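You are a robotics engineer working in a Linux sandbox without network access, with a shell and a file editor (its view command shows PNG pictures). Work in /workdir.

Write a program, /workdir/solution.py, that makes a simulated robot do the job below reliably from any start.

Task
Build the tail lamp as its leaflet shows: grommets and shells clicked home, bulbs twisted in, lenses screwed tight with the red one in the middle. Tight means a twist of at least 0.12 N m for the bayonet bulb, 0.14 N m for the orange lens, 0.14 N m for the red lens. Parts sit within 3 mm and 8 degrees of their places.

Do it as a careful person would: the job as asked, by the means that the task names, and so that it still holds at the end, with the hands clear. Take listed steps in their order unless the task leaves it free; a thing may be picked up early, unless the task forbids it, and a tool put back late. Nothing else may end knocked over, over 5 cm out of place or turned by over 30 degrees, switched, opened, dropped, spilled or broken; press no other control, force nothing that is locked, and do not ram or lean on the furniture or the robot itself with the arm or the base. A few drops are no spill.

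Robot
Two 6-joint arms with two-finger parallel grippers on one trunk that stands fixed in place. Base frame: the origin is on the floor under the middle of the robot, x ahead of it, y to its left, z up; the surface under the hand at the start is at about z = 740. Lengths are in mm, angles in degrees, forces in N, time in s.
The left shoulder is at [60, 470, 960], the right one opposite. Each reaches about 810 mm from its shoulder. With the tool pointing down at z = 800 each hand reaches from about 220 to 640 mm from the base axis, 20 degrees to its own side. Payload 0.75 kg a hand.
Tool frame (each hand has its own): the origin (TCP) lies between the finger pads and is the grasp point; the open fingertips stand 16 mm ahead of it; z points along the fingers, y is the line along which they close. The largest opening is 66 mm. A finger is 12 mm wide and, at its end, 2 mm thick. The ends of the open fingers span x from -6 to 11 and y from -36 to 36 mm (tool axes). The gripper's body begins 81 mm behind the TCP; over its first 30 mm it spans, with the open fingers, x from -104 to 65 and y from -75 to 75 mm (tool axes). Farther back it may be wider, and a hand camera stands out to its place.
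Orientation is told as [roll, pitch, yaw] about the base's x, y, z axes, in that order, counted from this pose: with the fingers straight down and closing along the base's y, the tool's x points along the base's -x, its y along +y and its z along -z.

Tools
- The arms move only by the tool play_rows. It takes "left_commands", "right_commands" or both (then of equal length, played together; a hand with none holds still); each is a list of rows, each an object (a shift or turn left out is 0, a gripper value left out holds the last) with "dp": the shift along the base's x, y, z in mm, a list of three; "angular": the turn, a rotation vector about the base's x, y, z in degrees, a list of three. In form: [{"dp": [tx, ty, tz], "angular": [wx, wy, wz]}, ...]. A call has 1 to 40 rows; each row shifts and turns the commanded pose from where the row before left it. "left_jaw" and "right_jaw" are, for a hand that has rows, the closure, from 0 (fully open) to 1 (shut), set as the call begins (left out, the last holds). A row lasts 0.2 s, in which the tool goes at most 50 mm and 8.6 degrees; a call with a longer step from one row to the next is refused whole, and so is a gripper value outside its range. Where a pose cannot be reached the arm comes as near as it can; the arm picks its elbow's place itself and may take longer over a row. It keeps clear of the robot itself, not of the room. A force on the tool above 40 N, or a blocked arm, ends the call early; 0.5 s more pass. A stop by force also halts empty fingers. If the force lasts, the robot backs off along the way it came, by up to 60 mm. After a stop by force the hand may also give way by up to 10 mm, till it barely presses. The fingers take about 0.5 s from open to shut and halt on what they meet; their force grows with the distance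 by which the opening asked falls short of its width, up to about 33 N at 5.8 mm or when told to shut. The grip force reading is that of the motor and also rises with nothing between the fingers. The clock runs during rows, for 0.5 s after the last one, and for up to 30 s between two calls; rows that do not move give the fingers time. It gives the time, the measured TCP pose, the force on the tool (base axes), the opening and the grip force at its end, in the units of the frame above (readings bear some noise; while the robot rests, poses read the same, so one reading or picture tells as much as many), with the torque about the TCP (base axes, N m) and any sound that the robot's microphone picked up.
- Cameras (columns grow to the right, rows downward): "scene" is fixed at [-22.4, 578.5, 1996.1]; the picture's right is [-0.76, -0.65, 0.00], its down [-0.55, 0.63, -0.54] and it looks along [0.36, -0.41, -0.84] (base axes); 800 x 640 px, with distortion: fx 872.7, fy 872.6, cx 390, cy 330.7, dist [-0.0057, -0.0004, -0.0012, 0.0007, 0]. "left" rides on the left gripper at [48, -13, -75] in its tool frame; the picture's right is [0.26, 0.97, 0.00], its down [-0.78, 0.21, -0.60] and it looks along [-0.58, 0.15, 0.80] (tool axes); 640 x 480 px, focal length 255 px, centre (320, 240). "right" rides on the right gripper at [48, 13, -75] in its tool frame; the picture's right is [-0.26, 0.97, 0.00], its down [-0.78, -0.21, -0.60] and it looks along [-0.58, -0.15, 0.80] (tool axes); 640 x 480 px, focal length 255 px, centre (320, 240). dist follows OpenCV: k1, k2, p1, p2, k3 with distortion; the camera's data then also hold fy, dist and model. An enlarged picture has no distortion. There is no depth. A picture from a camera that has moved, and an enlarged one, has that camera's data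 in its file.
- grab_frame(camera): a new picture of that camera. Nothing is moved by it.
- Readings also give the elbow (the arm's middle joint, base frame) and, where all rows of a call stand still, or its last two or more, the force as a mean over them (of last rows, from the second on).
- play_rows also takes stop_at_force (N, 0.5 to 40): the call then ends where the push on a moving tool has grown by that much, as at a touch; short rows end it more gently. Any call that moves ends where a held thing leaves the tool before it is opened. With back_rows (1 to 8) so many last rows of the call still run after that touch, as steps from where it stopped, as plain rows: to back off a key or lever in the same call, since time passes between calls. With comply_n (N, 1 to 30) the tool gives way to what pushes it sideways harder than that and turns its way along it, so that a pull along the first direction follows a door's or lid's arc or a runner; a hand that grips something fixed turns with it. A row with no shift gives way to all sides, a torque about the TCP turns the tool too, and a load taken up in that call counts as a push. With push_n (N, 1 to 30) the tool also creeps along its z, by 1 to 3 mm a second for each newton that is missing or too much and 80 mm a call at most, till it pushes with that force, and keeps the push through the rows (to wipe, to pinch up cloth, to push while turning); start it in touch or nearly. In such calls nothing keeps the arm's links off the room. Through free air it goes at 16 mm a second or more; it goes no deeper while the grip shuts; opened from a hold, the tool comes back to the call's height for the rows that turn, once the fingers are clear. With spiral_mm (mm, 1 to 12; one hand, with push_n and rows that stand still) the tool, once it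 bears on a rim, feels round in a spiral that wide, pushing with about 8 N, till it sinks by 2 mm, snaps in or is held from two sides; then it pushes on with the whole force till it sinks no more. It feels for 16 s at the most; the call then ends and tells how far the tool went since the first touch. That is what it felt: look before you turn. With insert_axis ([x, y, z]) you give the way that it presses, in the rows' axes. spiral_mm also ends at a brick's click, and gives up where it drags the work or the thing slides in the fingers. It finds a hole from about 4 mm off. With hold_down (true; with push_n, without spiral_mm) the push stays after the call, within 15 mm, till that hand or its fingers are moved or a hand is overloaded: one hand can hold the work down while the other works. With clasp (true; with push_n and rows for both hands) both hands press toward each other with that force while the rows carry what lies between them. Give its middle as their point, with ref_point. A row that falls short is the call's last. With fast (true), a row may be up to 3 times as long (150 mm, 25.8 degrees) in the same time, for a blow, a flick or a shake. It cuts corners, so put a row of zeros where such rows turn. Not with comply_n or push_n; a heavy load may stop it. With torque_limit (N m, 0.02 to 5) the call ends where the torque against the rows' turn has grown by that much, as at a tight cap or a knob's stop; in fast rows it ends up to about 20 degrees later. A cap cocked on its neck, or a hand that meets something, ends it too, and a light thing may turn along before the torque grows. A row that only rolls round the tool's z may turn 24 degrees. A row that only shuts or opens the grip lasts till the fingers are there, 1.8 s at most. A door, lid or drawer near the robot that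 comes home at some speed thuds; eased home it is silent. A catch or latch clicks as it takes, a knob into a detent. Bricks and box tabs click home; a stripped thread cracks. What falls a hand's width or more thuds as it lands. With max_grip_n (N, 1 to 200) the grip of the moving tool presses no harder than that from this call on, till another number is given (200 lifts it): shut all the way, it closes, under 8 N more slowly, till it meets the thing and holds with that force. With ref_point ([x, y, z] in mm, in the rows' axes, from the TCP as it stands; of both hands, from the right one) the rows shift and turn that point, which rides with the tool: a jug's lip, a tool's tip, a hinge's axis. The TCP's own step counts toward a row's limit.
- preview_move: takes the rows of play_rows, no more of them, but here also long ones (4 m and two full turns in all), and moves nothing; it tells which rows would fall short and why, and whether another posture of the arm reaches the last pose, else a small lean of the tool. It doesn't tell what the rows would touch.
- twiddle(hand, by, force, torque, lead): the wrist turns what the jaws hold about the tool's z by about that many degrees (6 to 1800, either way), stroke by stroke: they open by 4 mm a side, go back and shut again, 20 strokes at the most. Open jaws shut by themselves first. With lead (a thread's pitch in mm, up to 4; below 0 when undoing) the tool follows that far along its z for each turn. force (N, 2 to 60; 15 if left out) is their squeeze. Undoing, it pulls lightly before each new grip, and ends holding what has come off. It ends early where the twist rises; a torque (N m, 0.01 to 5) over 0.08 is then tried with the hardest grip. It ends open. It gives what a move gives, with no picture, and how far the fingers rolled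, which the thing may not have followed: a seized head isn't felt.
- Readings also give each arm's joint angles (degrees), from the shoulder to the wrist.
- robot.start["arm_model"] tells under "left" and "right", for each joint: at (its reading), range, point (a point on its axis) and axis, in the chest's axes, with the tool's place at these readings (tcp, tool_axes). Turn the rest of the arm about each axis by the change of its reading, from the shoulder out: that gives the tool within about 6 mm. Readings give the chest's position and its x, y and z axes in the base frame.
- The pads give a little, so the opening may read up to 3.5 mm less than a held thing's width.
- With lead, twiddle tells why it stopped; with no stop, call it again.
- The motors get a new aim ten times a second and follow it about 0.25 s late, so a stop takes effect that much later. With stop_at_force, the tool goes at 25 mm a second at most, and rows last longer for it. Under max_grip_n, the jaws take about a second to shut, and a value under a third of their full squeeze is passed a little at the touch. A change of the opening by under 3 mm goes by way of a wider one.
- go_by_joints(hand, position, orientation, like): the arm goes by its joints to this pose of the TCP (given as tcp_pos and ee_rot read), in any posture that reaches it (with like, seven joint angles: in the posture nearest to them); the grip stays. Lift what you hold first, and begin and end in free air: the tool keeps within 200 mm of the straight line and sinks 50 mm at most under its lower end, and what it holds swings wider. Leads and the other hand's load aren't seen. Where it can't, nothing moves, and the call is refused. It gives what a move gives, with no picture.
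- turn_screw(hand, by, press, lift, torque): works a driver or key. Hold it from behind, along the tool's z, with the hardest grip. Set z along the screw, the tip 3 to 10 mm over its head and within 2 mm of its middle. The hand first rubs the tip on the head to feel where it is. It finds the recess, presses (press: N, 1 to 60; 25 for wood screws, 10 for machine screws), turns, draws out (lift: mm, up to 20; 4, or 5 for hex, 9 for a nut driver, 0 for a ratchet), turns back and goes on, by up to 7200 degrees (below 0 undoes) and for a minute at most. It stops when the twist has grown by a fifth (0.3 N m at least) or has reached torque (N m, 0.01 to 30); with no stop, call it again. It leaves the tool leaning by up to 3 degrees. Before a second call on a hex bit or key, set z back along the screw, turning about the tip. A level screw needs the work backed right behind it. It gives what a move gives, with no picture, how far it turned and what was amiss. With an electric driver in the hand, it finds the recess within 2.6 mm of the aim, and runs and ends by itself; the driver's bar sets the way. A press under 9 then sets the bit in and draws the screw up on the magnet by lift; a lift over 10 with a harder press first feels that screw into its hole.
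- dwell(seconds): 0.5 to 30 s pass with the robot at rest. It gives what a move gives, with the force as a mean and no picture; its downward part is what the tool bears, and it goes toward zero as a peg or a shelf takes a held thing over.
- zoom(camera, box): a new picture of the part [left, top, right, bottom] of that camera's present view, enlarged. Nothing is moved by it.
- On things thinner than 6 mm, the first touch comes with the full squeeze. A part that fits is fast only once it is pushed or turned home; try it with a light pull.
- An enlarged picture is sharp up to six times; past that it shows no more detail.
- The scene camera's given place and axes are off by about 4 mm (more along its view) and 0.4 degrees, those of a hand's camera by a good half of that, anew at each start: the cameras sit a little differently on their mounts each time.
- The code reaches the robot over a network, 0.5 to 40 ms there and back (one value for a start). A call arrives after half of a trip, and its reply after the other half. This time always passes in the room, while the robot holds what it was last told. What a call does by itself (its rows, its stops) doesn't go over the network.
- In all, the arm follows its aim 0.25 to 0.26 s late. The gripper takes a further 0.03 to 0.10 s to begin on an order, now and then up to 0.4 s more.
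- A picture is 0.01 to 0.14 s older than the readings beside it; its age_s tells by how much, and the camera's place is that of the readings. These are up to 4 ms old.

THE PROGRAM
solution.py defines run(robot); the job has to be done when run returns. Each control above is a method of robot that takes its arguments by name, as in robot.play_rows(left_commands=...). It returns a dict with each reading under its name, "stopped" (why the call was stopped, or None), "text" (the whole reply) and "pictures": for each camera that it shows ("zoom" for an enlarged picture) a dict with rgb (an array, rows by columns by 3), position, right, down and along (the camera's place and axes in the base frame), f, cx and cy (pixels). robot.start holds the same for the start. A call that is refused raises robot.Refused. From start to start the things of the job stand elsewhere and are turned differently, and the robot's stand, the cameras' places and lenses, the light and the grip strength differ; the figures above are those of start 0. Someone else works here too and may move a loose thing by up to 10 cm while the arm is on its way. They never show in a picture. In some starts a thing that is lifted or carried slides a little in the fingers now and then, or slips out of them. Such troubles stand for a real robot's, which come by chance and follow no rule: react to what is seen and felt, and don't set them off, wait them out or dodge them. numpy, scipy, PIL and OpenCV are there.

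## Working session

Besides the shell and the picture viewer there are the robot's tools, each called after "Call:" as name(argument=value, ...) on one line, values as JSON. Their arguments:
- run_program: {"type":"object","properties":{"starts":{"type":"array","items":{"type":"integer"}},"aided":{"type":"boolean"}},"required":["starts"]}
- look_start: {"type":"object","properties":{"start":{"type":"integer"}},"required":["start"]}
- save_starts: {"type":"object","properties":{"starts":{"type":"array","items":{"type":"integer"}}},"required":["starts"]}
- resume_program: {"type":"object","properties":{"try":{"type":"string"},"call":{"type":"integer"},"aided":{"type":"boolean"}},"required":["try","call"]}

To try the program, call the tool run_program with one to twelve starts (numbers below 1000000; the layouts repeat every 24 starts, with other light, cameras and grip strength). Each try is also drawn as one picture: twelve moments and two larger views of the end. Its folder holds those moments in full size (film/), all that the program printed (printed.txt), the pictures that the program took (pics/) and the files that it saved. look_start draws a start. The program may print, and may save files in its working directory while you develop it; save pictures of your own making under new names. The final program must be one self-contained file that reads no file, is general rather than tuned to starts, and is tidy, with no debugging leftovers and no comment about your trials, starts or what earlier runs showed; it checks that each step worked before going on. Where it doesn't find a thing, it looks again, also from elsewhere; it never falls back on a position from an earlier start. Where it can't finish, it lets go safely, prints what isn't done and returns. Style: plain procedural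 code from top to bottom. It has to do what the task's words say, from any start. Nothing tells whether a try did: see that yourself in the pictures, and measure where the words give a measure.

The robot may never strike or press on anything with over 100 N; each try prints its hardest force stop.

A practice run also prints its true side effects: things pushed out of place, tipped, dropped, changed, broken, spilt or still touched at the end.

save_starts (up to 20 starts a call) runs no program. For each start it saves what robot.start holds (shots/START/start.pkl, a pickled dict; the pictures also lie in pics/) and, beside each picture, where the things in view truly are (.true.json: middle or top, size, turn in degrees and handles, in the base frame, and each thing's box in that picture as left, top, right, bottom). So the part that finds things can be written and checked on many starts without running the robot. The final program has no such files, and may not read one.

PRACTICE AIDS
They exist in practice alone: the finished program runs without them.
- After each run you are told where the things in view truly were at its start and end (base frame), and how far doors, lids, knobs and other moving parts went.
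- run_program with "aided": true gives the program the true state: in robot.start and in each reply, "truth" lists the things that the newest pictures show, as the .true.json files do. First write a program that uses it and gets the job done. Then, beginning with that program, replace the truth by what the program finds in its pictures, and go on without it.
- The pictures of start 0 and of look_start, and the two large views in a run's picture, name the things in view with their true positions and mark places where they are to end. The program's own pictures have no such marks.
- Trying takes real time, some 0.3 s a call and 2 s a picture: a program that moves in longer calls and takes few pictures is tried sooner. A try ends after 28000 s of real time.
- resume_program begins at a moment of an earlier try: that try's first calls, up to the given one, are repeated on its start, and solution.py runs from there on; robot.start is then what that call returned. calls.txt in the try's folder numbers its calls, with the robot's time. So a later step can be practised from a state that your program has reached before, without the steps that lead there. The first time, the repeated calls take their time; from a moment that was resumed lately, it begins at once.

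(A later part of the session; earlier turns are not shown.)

```bash
cd /workdir && ls runs | tr '\n' ' '; for d in runs/020_start* runs/021_start*; do echo "== $d"; sed -n '/^def st2/,/^# ---- dev/p' $d/solution.py | tail -n +4 | cut -c1-260; done; cut -c1-150 runs/021_start9/notes.txt | head -90
```

```text
003_start4 004_start14 005_start4 006_start4 007_start15 007_start21 007_start4 007_start9 008_start21 009_start15 009_start9 010_start9 011_start0 011_start3 011_start9 012_start9 013_start9 014_start9 015_start9 016_start0 016_start9 017_start0 017_start21 017_start9 018_start0 018_start21 018_start9 019_start0 019_start21 019_start9 020_start9 021_start9 022_start0 023_start1 023_start10 023_start11 023_start12 023_start15 023_start16 023_start18 023_start2 023_start5 023_start6 023_start7 023_start8 == runs/020_start9
def job(robot):
    global OUT
    OUT = open('notes.txt', 'w'); w = old_world(robot, '019_start9', 279)
    park(w, 'right')
    # grommet side view and push
    hand = 'right'; g = on_plate(w, 0, -136, 0); hd = bearing(hand, g)
    travel(w, hand, [(g + UP * 100, hd, 20), (g + [0, 0, 25] + rz(hd) @ [-45, 0, 0], hd, 45)], **jaw(hand, 66)); look(w, hand); look(w, hand, [240, 140, 400, 260])
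    travel(w, hand, [(g + UP * 50, hd, 0)], **jaw(hand, 0)); tip = np.array([3.65, 0, 15.7])
    approach(w, hand, g + UP * 20, tip)
    for k in range(12):
        e = g - tip_place(w, hand, tip); nudge(w, hand, np.r_[.5 * e[:2], -2], tip); P(st2(w, hand, g, tip))
        if w.arm[hand].force[2] > 6: break
    for k in range(12):
        push(w, hand, 4, tip); P('push', st2(w, hand, g, tip))
        if w.arm[hand].force[2] > 33 or w.reply.get('heard'): break
    travel(w, hand, [(g + UP * 50, hd, 0), (g + [0, 0, 25] + rz(hd) @ [-45, 0, 0], hd, 45)], **jaw(hand, 66)); look(w, hand); look(w, hand, [240, 140, 400, 260])
    park(w, 'right')
    hand = 'left'; s = on_plate(w, 0, 82, 0); hd = bearing(hand, s) + 60
    travel(w, hand, [(s + UP * 120, hd, 0), (s + UP * 80, hd, 0)], **jaw(hand, 32)); look(w, hand, [220, 100, 420, 250])
    approach(w, hand, s + UP * 53); P('at bulb', st2(w, hand, s))
    set_jaw(w, hand, 0, rows=4, max_grip_n=25); P('shut', st2(w, hand, s))
    for k in range(4):
        push(w, hand, 3, PAD); P('push', st2(w, hand, s))
        if w.arm[hand].force[2] > 9 or w.reply.get('heard'): break
    arm = w.arm[hand]
    for k in range(24):
        aim = inverse(hand, *arm.aim); c = tip_place(w, hand, PAD); pose = forward(hand, aim); pv = pose[0] + pose[1] @ PAD
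        R = rz(-5); send(w, hand, [inverse(hand, pv + R @ (pose[0] - pv), R @ pose[1])]); P('turn', 5 * k + 5, st2(w, hand, s))
        if k % 4 == 0: look(w, hand, [260, 140, 380, 230])
        if abs(arm.moment[2]) > .5: break
    follow(w, hand, [arm.q] * 2); set_jaw(w, hand, 32, rows=3); travel(w, hand, [(s + UP * 100, hd - 100, 0)], speed=10)
    P(robot.grab_frame(camera=hand)['truth']); park(w, hand)

# ---- development harness
== runs/021_start9
def job(robot):
    global OUT
    OUT = open('notes.txt', 'w'); w = old_world(robot, '019_start9', 318)
    hand = 'right'; g = on_plate(w, 0, -136, 0); hd = bearing(hand, g)
    travel(w, hand, [(g + UP * 120, hd, 0), (g + UP * 50, hd, 0)], **jaw(hand, 0)); tip = np.array([3.65, 0, 15.7]); look(w, hand, [220, 100, 420, 250])
    approach(w, hand, g + UP * 18, tip)
    for k in range(12):
        e = g - tip_place(w, hand, tip); nudge(w, hand, np.r_[.5 * e[:2], -2], tip); P(st2(w, hand, g, tip))
        if w.arm[hand].force[2] > 6: break
    for k in range(12):
        push(w, hand, 4, tip); P('push', st2(w, hand, g, tip))
        if w.arm[hand].force[2] > 33 or w.reply.get('heard'): break
    travel(w, hand, [(g + UP * 50, hd, 0)], **jaw(hand, 32)); look(w, hand, [220, 100, 420, 250])
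    approach(w, hand, g + UP * 9); set_jaw(w, hand, 0, rows=4, max_grip_n=25); P('shut', st2(w, hand, g))
    for k in range(5):
        push(w, hand, -3, PAD); P('pull', st2(w, hand, g))
        if w.arm[hand].force[2] < -8 or w.reply.get('heard'): break
    follow(w, hand, [w.arm[hand].q] * 2); set_jaw(w, hand, 32, rows=3)
    park(w, 'right')
    hand = 'left'; s = on_plate(w, 0, 82, 0); hd = bearing(hand, s); arm = w.arm[hand]
    travel(w, hand, [(s + UP * 140, hd + 75, 0), (s + UP * 95, hd + 75, 0)], **jaw(hand, 66)); look(w, hand, [200, 80, 440, 260])
    for stroke in range(8):
        approach(w, hand, s + UP * 48); P('at lens', st2(w, hand, s))
        set_jaw(w, hand, 0, rows=4, max_grip_n=15); P('shut', st2(w, hand, s))
        push(w, hand, 4, PAD); P('push', st2(w, hand, s))
        for k in range(10):
            pose = forward(hand, inverse(hand, *arm.aim)); pv = pose[0] + pose[1] @ PAD
            send(w, hand, [inverse(hand, pv + rz(a) @ (pose[0] - pv), rz(a) @ pose[1]) for a in (-5, -10, -15)]); P('turn', 15 * k + 15, st2(w, hand, s))
            if abs(arm.moment[2]) > .3: break
        done = abs(arm.moment[2]) > .3
        follow(w, hand, [arm.q] * 2); set_jaw(w, hand, 66, rows=3); arm.heading -= 15 * k + 15
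        T = robot.grab_frame(camera=hand)['truth']; P([(t['name'], t['centre'], t['yaw'], t['tilt']) for t in T if np.linalg.norm(np.array(t['centre'][:2]) - s[:2]) < 10])
        if done: break
        travel(w, hand, [(s + UP * 50, hd + 75, 0)])
    travel(w, hand, [(s + UP * 100, arm.heading, 0)], speed=10); park(w, hand)

# ---- development harness
[327] [ 0.2 -0.6 15.4] F[2. 2. 0.] M[-0.05  0.11 -0.06] gap 0.0/18 q6 0.4 
[328] [ 0.1 -0.4 13.5] F[ 1. -0.  2.] M[-0.09  0.08  0.  ] gap 0.0/17 q6 0.4 
[329] [ 0.8  0.  13.2] F[1. 1. 4.] M[-0.1   0.08  0.01] gap 0.0/17 q6 0.5 
[330] [ 0.6 -0.2 12.4] F[-0.  0.  7.] M[-0.1   0.11 -0.01] gap 0.0/17 q6 0.5 snap
push [331] [ 0.6 -0.3 12.5] F[-4. -4.  8.] M[ 0.06 -0.07  0.01] gap 0.0/17 q6 0.3 
push [332] [ 0.7 -0.3 12.4] F[-4. -2. 13.] M[ 0.06  0.06 -0.03] gap 0.0/18 q6 0.3 
push [333] [ 0.7 -0.3 12.4] F[-3. -3. 18.] M[ 0.03 -0.01 -0.02] gap 0.0/17 q6 0.4 
push [334] [ 0.6 -0.4 12.4] F[-2. -2. 21.] M[ 0.01 -0.05  0.04] gap 0.0/18 q6 0.4 
push [335] [ 0.6 -0.5 12.4] F[-0.  0. 24.] M[-0.13  0.2  -0.02] gap 0.0/17 q6 0.4 
push [336] [ 0.7 -0.5 12.4] F[ 0. -0. 27.] M[-0.15  0.19 -0.01] gap 0.0/17 q6 0.4 
push [337] [ 0.7 -0.6 12.4] F[-2. -0. 31.] M[0.08 0.   0.  ] gap 0.0/17 q6 0.4 
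push [338] [ 0.8 -0.6 12.4] F[-3. -2. 35.] M[ 0.06  0.06 -0.01] gap 0.0/17 q6 0.4 
shut [349] [-2.2  6.1 17.7] F[ 5.  3. -1.] M[-0.15  0.07 -0.01] gap 0.0/2 q6 0.9 
pull [350] [-0.3  5.9 20. ] F[ 2.  2. -1.] M[0.02 0.03 0.  ] gap 0.0/1 q6 0.7 
pull [351] [-0.1  7.  20.5] F[ 2.  1. -2.] M[ 0.05 -0.06  0.01] gap 0.0/1 q6 0.8 
pull [352] [ 0.9  6.9 22.3] F[ 1.  2. -2.] M[ 0.12 -0.08  0.  ] gap 0.0/2 q6 0.6 
pull [353] [ 3.3  8.6 26.9] F[ 1.  0. -2.] M[0.03 0.02 0.01] gap 0.0/2 q6 0.7 
pull [354] [ 5.1 10.4 34. ] F[ 4.  4. -1.] M[ 0.02 -0.01  0.01] gap 0.0/2 q6 0.9 
at lens [365] [-0.   0.3 42.6] F[ 1. -1.  1.] M[0.07 0.06 0.02] gap 65.6/0 q6 72.6 
shut [366] [ 0.2  0.7 41. ] F[ 0. -0.  4.] M[-0.09 -0.09 -0.04] gap 55.8/13 q6 72.6 
push [367] [ 0.3  0.7 40.9] F[-2.  2.  6.] M[-0.11 -0.04 -0.03] gap 55.8/12 q6 72.6 
turn 15 [368] [-0.   0.4 40.8] F[-4.  3.  4.] M[0.1  0.11 0.05] gap 55.8/13 q6 58.3 
turn 30 [369] [ 0.1  0.3 40.6] F[ 2. -1.  5.] M[0.25 0.19 0.04] gap 55.8/13 q6 43.3 
turn 45 [370] [ 0.3 -0.  40.2] F[-1.  2.  4.] M[-0.3   0.03  0.03] gap 55.8/12 q6 28.8 
turn 60 [371] [ 0.2 -0.2 40. ] F[ 3. -3. 10.] M[0.12 0.16 0.02] gap 55.8/12 q6 13.6 
turn 75 [372] [ 0.4 -0.4 39.9] F[ 5. -3.  8.] M[-0.03  0.14  0.  ] gap 55.8/12 q6 -1.2 
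turn 90 [373] [-0.1 -0.6 39.8] F[ 2. -2.  7.] M[-0.02  0.13  0.04] gap 55.8/13 q6 -16.2 
turn 105 [374] [-0.  -0.8 39.6] F[ 3. -2.  8.] M[-0.04  0.11  0.03] gap 55.8/13 q6 -31.5 
turn 120 [375] [-0.5 -0.6 39.4] F[ 2. -2.  7.] M[-0.07  0.07  0.08] gap 55.8/12 q6 -46.3 
turn 135 [376] [-0.4 -0.7 39.2] F[ 1. -1.  6.] M[-0.06  0.    0.06] gap 55.8/12 q6 -61.7 
turn 150 [377] [-0.6 -0.5 39. ] F[ 1. -1.  6.] M[0.06 0.14 0.04] gap 55.8/13 q6 -77.0 
[('chrome reflector', [496.0, 107.0, 801.0], -44.0, 0), ('orange lens', [495.0, 107.0, 803.0], 163.0, 0), ('holder shell', [495.0, 107.0, 787.0], -95.
at lens [386] [ 0.  -0.3 47.9] F[ 1. -1. -1.] M[-0.11 -0.02  0.01] gap 66.1/0 q6 72.8 
shut [387] [ 0.2  0.5 46.9] F[ 4. -3.  5.] M[0.12 0.17 0.01] gap 56.2/12 q6 72.5 
push [388] [ 0.3  0.5 46.9] F[ 2. -1.  8.] M[ 0.19  0.26 -0.02] gap 56.2/12 q6 72.5 
turn 15 [389] [ 0.3  0.5 46.7] F[ 2. -2.  9.] M[0.19 0.23 0.05] gap 56.2/12 q6 58.1 
turn 30 [390] [ 0.4  0.1 46.3] F[ 2. -2. 10.] M[ 0.16  0.18 -0.02] gap 56.2/13 q6 43.2 
turn 45 [391] [ 0.5 -0.  46.5] F[-4.  4.  3.] M[ 0.14 -0.07  0.01] gap 56.2/13 q6 28.3 
turn 60 [392] [ 0.4 -0.3 46.2] F[ 4. -2. 10.] M[0.21 0.1  0.04] gap 56.2/13 q6 13.4 
turn 75 [393] [ 0.2 -0.4 46.1] F[ 0. -1.  3.] M[-0.1   0.15  0.06] gap 56.2/13 q6 -1.4 
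turn 90 [394] [ 0.1 -0.5 46.1] F[ 3. -3.  9.] M[ 0.11  0.19 -0.02] gap 56.2/13 q6 -16.6 
turn 105 [395] [-0.2 -1.1 45.6] F[ 3. -3.  8.] M[0.14 0.21 0.08] gap 56.2/12 q6 -31.3 
turn 120 [396] [-0.4 -0.9 45.5] F[-2.  2.  5.] M[-0.09 -0.09  0.03] gap 56.3/13 q6 -46.7 
turn 135 [397] [-0.6 -0.8 45.4] F[ 4. -4.  8.] M[0.2  0.2  0.03] gap 56.3/12 q6 -61.6 
turn 150 [398] [-1.2 -0.7 45. ] F[ 4. -5.  8.] M[0.21 0.24 0.07] gap 56.1/13 q6 -76.6 
[('chrome reflector', [496.0, 107.0, 801.0], -44.0, 0), ('orange lens', [495.0, 107.0, 803.0], 45.0, 0), ('holder shell', [495.0, 107.0, 787.0], -95.0
at lens [405] [ 0.2  0.2 47. ] F[ 5. -4. -2.] M[-0.01  0.06 -0.02] gap 66.1/0 q6 72.6 
shut [406] [ 0.1  0.7 47. ] F[1. 0. 7.] M[ 0.07  0.13 -0.01] gap 55.0/12 q6 72.6 
push [407] [ 0.2  0.7 47. ] F[-2.  2.  6.] M[-0.16 -0.07 -0.02] gap 55.0/12 q6 72.6 
turn 15 [408] [ 0.2  0.6 46.9] F[-2.  1.  5.] M[0.23 0.28 0.03] gap 55.0/12 q6 58.6 
turn 30 [409] [ 0.8  0.5 46.2] F[ 3. -3. 13.] M[0.26 0.19 0.07] gap 55.0/12 q6 43.4 
turn 45 [410] [ 0.6 -0.1 46.3] F[ 3. -3. 13.] M[0.22 0.18 0.05] gap 55.0/13 q6 28.6 
turn 60 [411] [ 0.6 -0.4 45.9] F[ 3. -2. 10.] M[0.09 0.19 0.07] gap 55.0/13 q6 13.8 
turn 75 [412] [ 0.2 -0.5 45.7] F[-0. -0.  7.] M[-0.2   0.02  0.04] gap 55.0/12 q6 -1.2 
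turn 90 [413] [-0.1 -0.7 45.8] F[-1. -1.  6.] M[-0.21  0.09  0.01] gap 55.0/12 q6 -16.0 
turn 105 [414] [-0.2 -0.9 45.4] F[ 6. -4.  9.] M[0.07 0.3  0.04] gap 55.0/13 q6 -31.2 
turn 120 [415] [-0.5 -0.9 45.2] F[ 5. -4.  8.] M[0.11 0.31 0.05] gap 55.0/13 q6 -46.4 
turn 135 [416] [-0.7 -0.8 45. ] F[ 5. -5.  9.] M[0.14 0.31 0.02] gap 55.1/13 q6 -61.6 
turn 150 [417] [-0.8 -0.7 44.7] F[ 3. -3.  8.] M[-0.05  0.05  0.04] gap 55.1/14 q6 -76.9 
[('chrome reflector', [496.0, 107.0, 801.0], -44.0, 0), ('orange lens', [495.0, 107.0, 802.0], -104.0, 0), ('holder shell', [495.0, 107.0, 787.0], -95
at lens [424] [ 0.2 -0.3 45.3] F[-0.  0.  0.] M[0.01 0.03 0.01] gap 66.2/0 q6 72.8 
shut [425] [-0.5  0.  43.1] F[-2.  2.  2.] M[-0.19 -0.2  -0.02] gap 56.1/12 q6 72.8 
push [426] [-0.6  0.2 43. ] F[ 5. -4.  8.] M[-0.02  0.06 -0.03] gap 56.1/12 q6 72.8 
turn 15 [427] [-0.6  0.3 43. ] F[-1.  1.  6.] M[0.04 0.15 0.08] gap 56.1/13 q6 58.4 
turn 30 [428] [-0.4  0.3 42.7] F[ 3. -2.  5.] M[-0.04  0.05  0.04] gap 56.1/13 q6 43.5 
turn 45 [429] [-0.5  0.3 42.6] F[ 3. -3.  7.] M[-0.2   0.18  0.02] gap 56.1/12 q6 29.2 
turn 60 [430] [-0.5 -0.  42.4] F[ 1. -1.  7.] M[-0.1  -0.03  0.06] gap 56.1/12 q6 14.1 
turn 75 [431] [-0.7  0.4 42.2] F[ 5. -4.  9.] M[0.05 0.11 0.05] gap 56.1/12 q6 -0.6 
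turn 90 [432] [-0.5  0.2 42. ] F[ 4. -2.  7.] M[-0.14  0.13  0.02] gap 56.1/12 q6 -15.6 
turn 105 [433] [-0.4  0.1 41.7] F[ 6. -5.  8.] M[-0.02  0.11  0.03] gap 56.1/12 q6 -30.5 
turn 120 [434] [-0.3  0.5 41.2] F[ 8. -7.  7.] M[0.06 0.13 0.01] gap 56.3/13 q6 -45.7 
turn 135 [435] [-0.5  0.5 41. ] F[ 5. -4.  6.] M[ 0.04 -0.12 -0.01] gap 56.3/13 q6 -61.0 
turn 150 [436] [-0.3  0.5 40.7] F[ 5. -4.  8.] M[0.17 0.14 0.04] gap 56.4/14 q6 -76.2 
[('chrome reflector', [496.0, 107.0, 801.0], -44.0, 0), ('orange lens', [495.0, 107.0, 801.0], 137.0, 0), ('holder shell', [495.0, 107.0, 787.0], -95.
at lens [445] [-0.2  0.3 47.1] F[-1.  2. -1.] M[-0.04 -0.12 -0.01] gap 65.9/0 q6 72.7 
shut [446] [-0.4 -0.1 46.8] F[ 1. -0.  9.] M[ 0.2   0.26 -0.03] gap 55.1/13 q6 72.6 
push [447] [-0.3 -0.1 46.7] F[ 1. -1. 14.] M[ 0.15  0.32 -0.05] gap 55.1/12 q6 72.6 
turn 15 [448] [-0.3  0.4 46.6] F[ 0.  0. 14.] M[0.12 0.29 0.06] gap 55.1/12 q6 58.3 
turn 30 [449] [-0.5  0.1 46.4] F[-5.  2.  8.] M[-0.06 -0.04  0.05] gap 55.0/12 q6 43.7 
turn 45 [450] [-0.4  0.2 46.3] F[-3.  3.  8.] M[-0.3   0.19  0.06] gap 55.1/12 q6 28.9 
turn 60 [451] [-0.6 -0.  46.1] F[-5.  4.  9.] M[-0.21 -0.07  0.03] gap 55.0/12 q6 13.7 
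turn 75 [452] [-0.4  0.1 45.7] F[ 1. -1. 13.] M[0.09 0.22 0.06] gap 55.1/12 q6 -1.3 
turn 90 [453] [-0.3 -0.1 45.7] F[ 2. -2. 12.] M[ 0.1   0.24 -0.01] gap 55.0/13 q6 -16.0 
turn 105 [454] [-0.3 -0.4 45.4] F[ 0. -1. 14.] M[0.12 0.24 0.07] gap 55.0/13 q6 -31.1 
turn 120 [455] [-0.5 -0.4 45.3] F[-4.  3.  6.] M[-0.13  0.09  0.05] gap 55.0/12 q6 -46.4 
turn 135 [456] [-0.5 -0.3 45.1] F[ 1. -2. 12.] M[0.14 0.33 0.04] gap 55.1/12 q6 -61.0 
turn 150 [457] [-0.7 -0.3 44.5] F[-0. -0.  9.] M[0.21 0.12 0.04] gap 55.1/13 q6 -76.6 
[('chrome reflector', [496.0, 107.0, 801.0], -44.0, 0), ('orange lens', [495.0, 107.0, 800.0], -13.0, 0), ('holder shell', [495.0, 107.0, 787.0], -95.
at lens [466] [ 0.4  0.  48.7] F[ 1. -0. -1.] M[-0.1  -0.02 -0.02] gap 65.9/0 q6 72.6 
shut [467] [-0.1  0.5 47.7] F[-3.  2.  4.] M[-0.02 -0.04  0.02] gap 56.1/12 q6 72.8 
```

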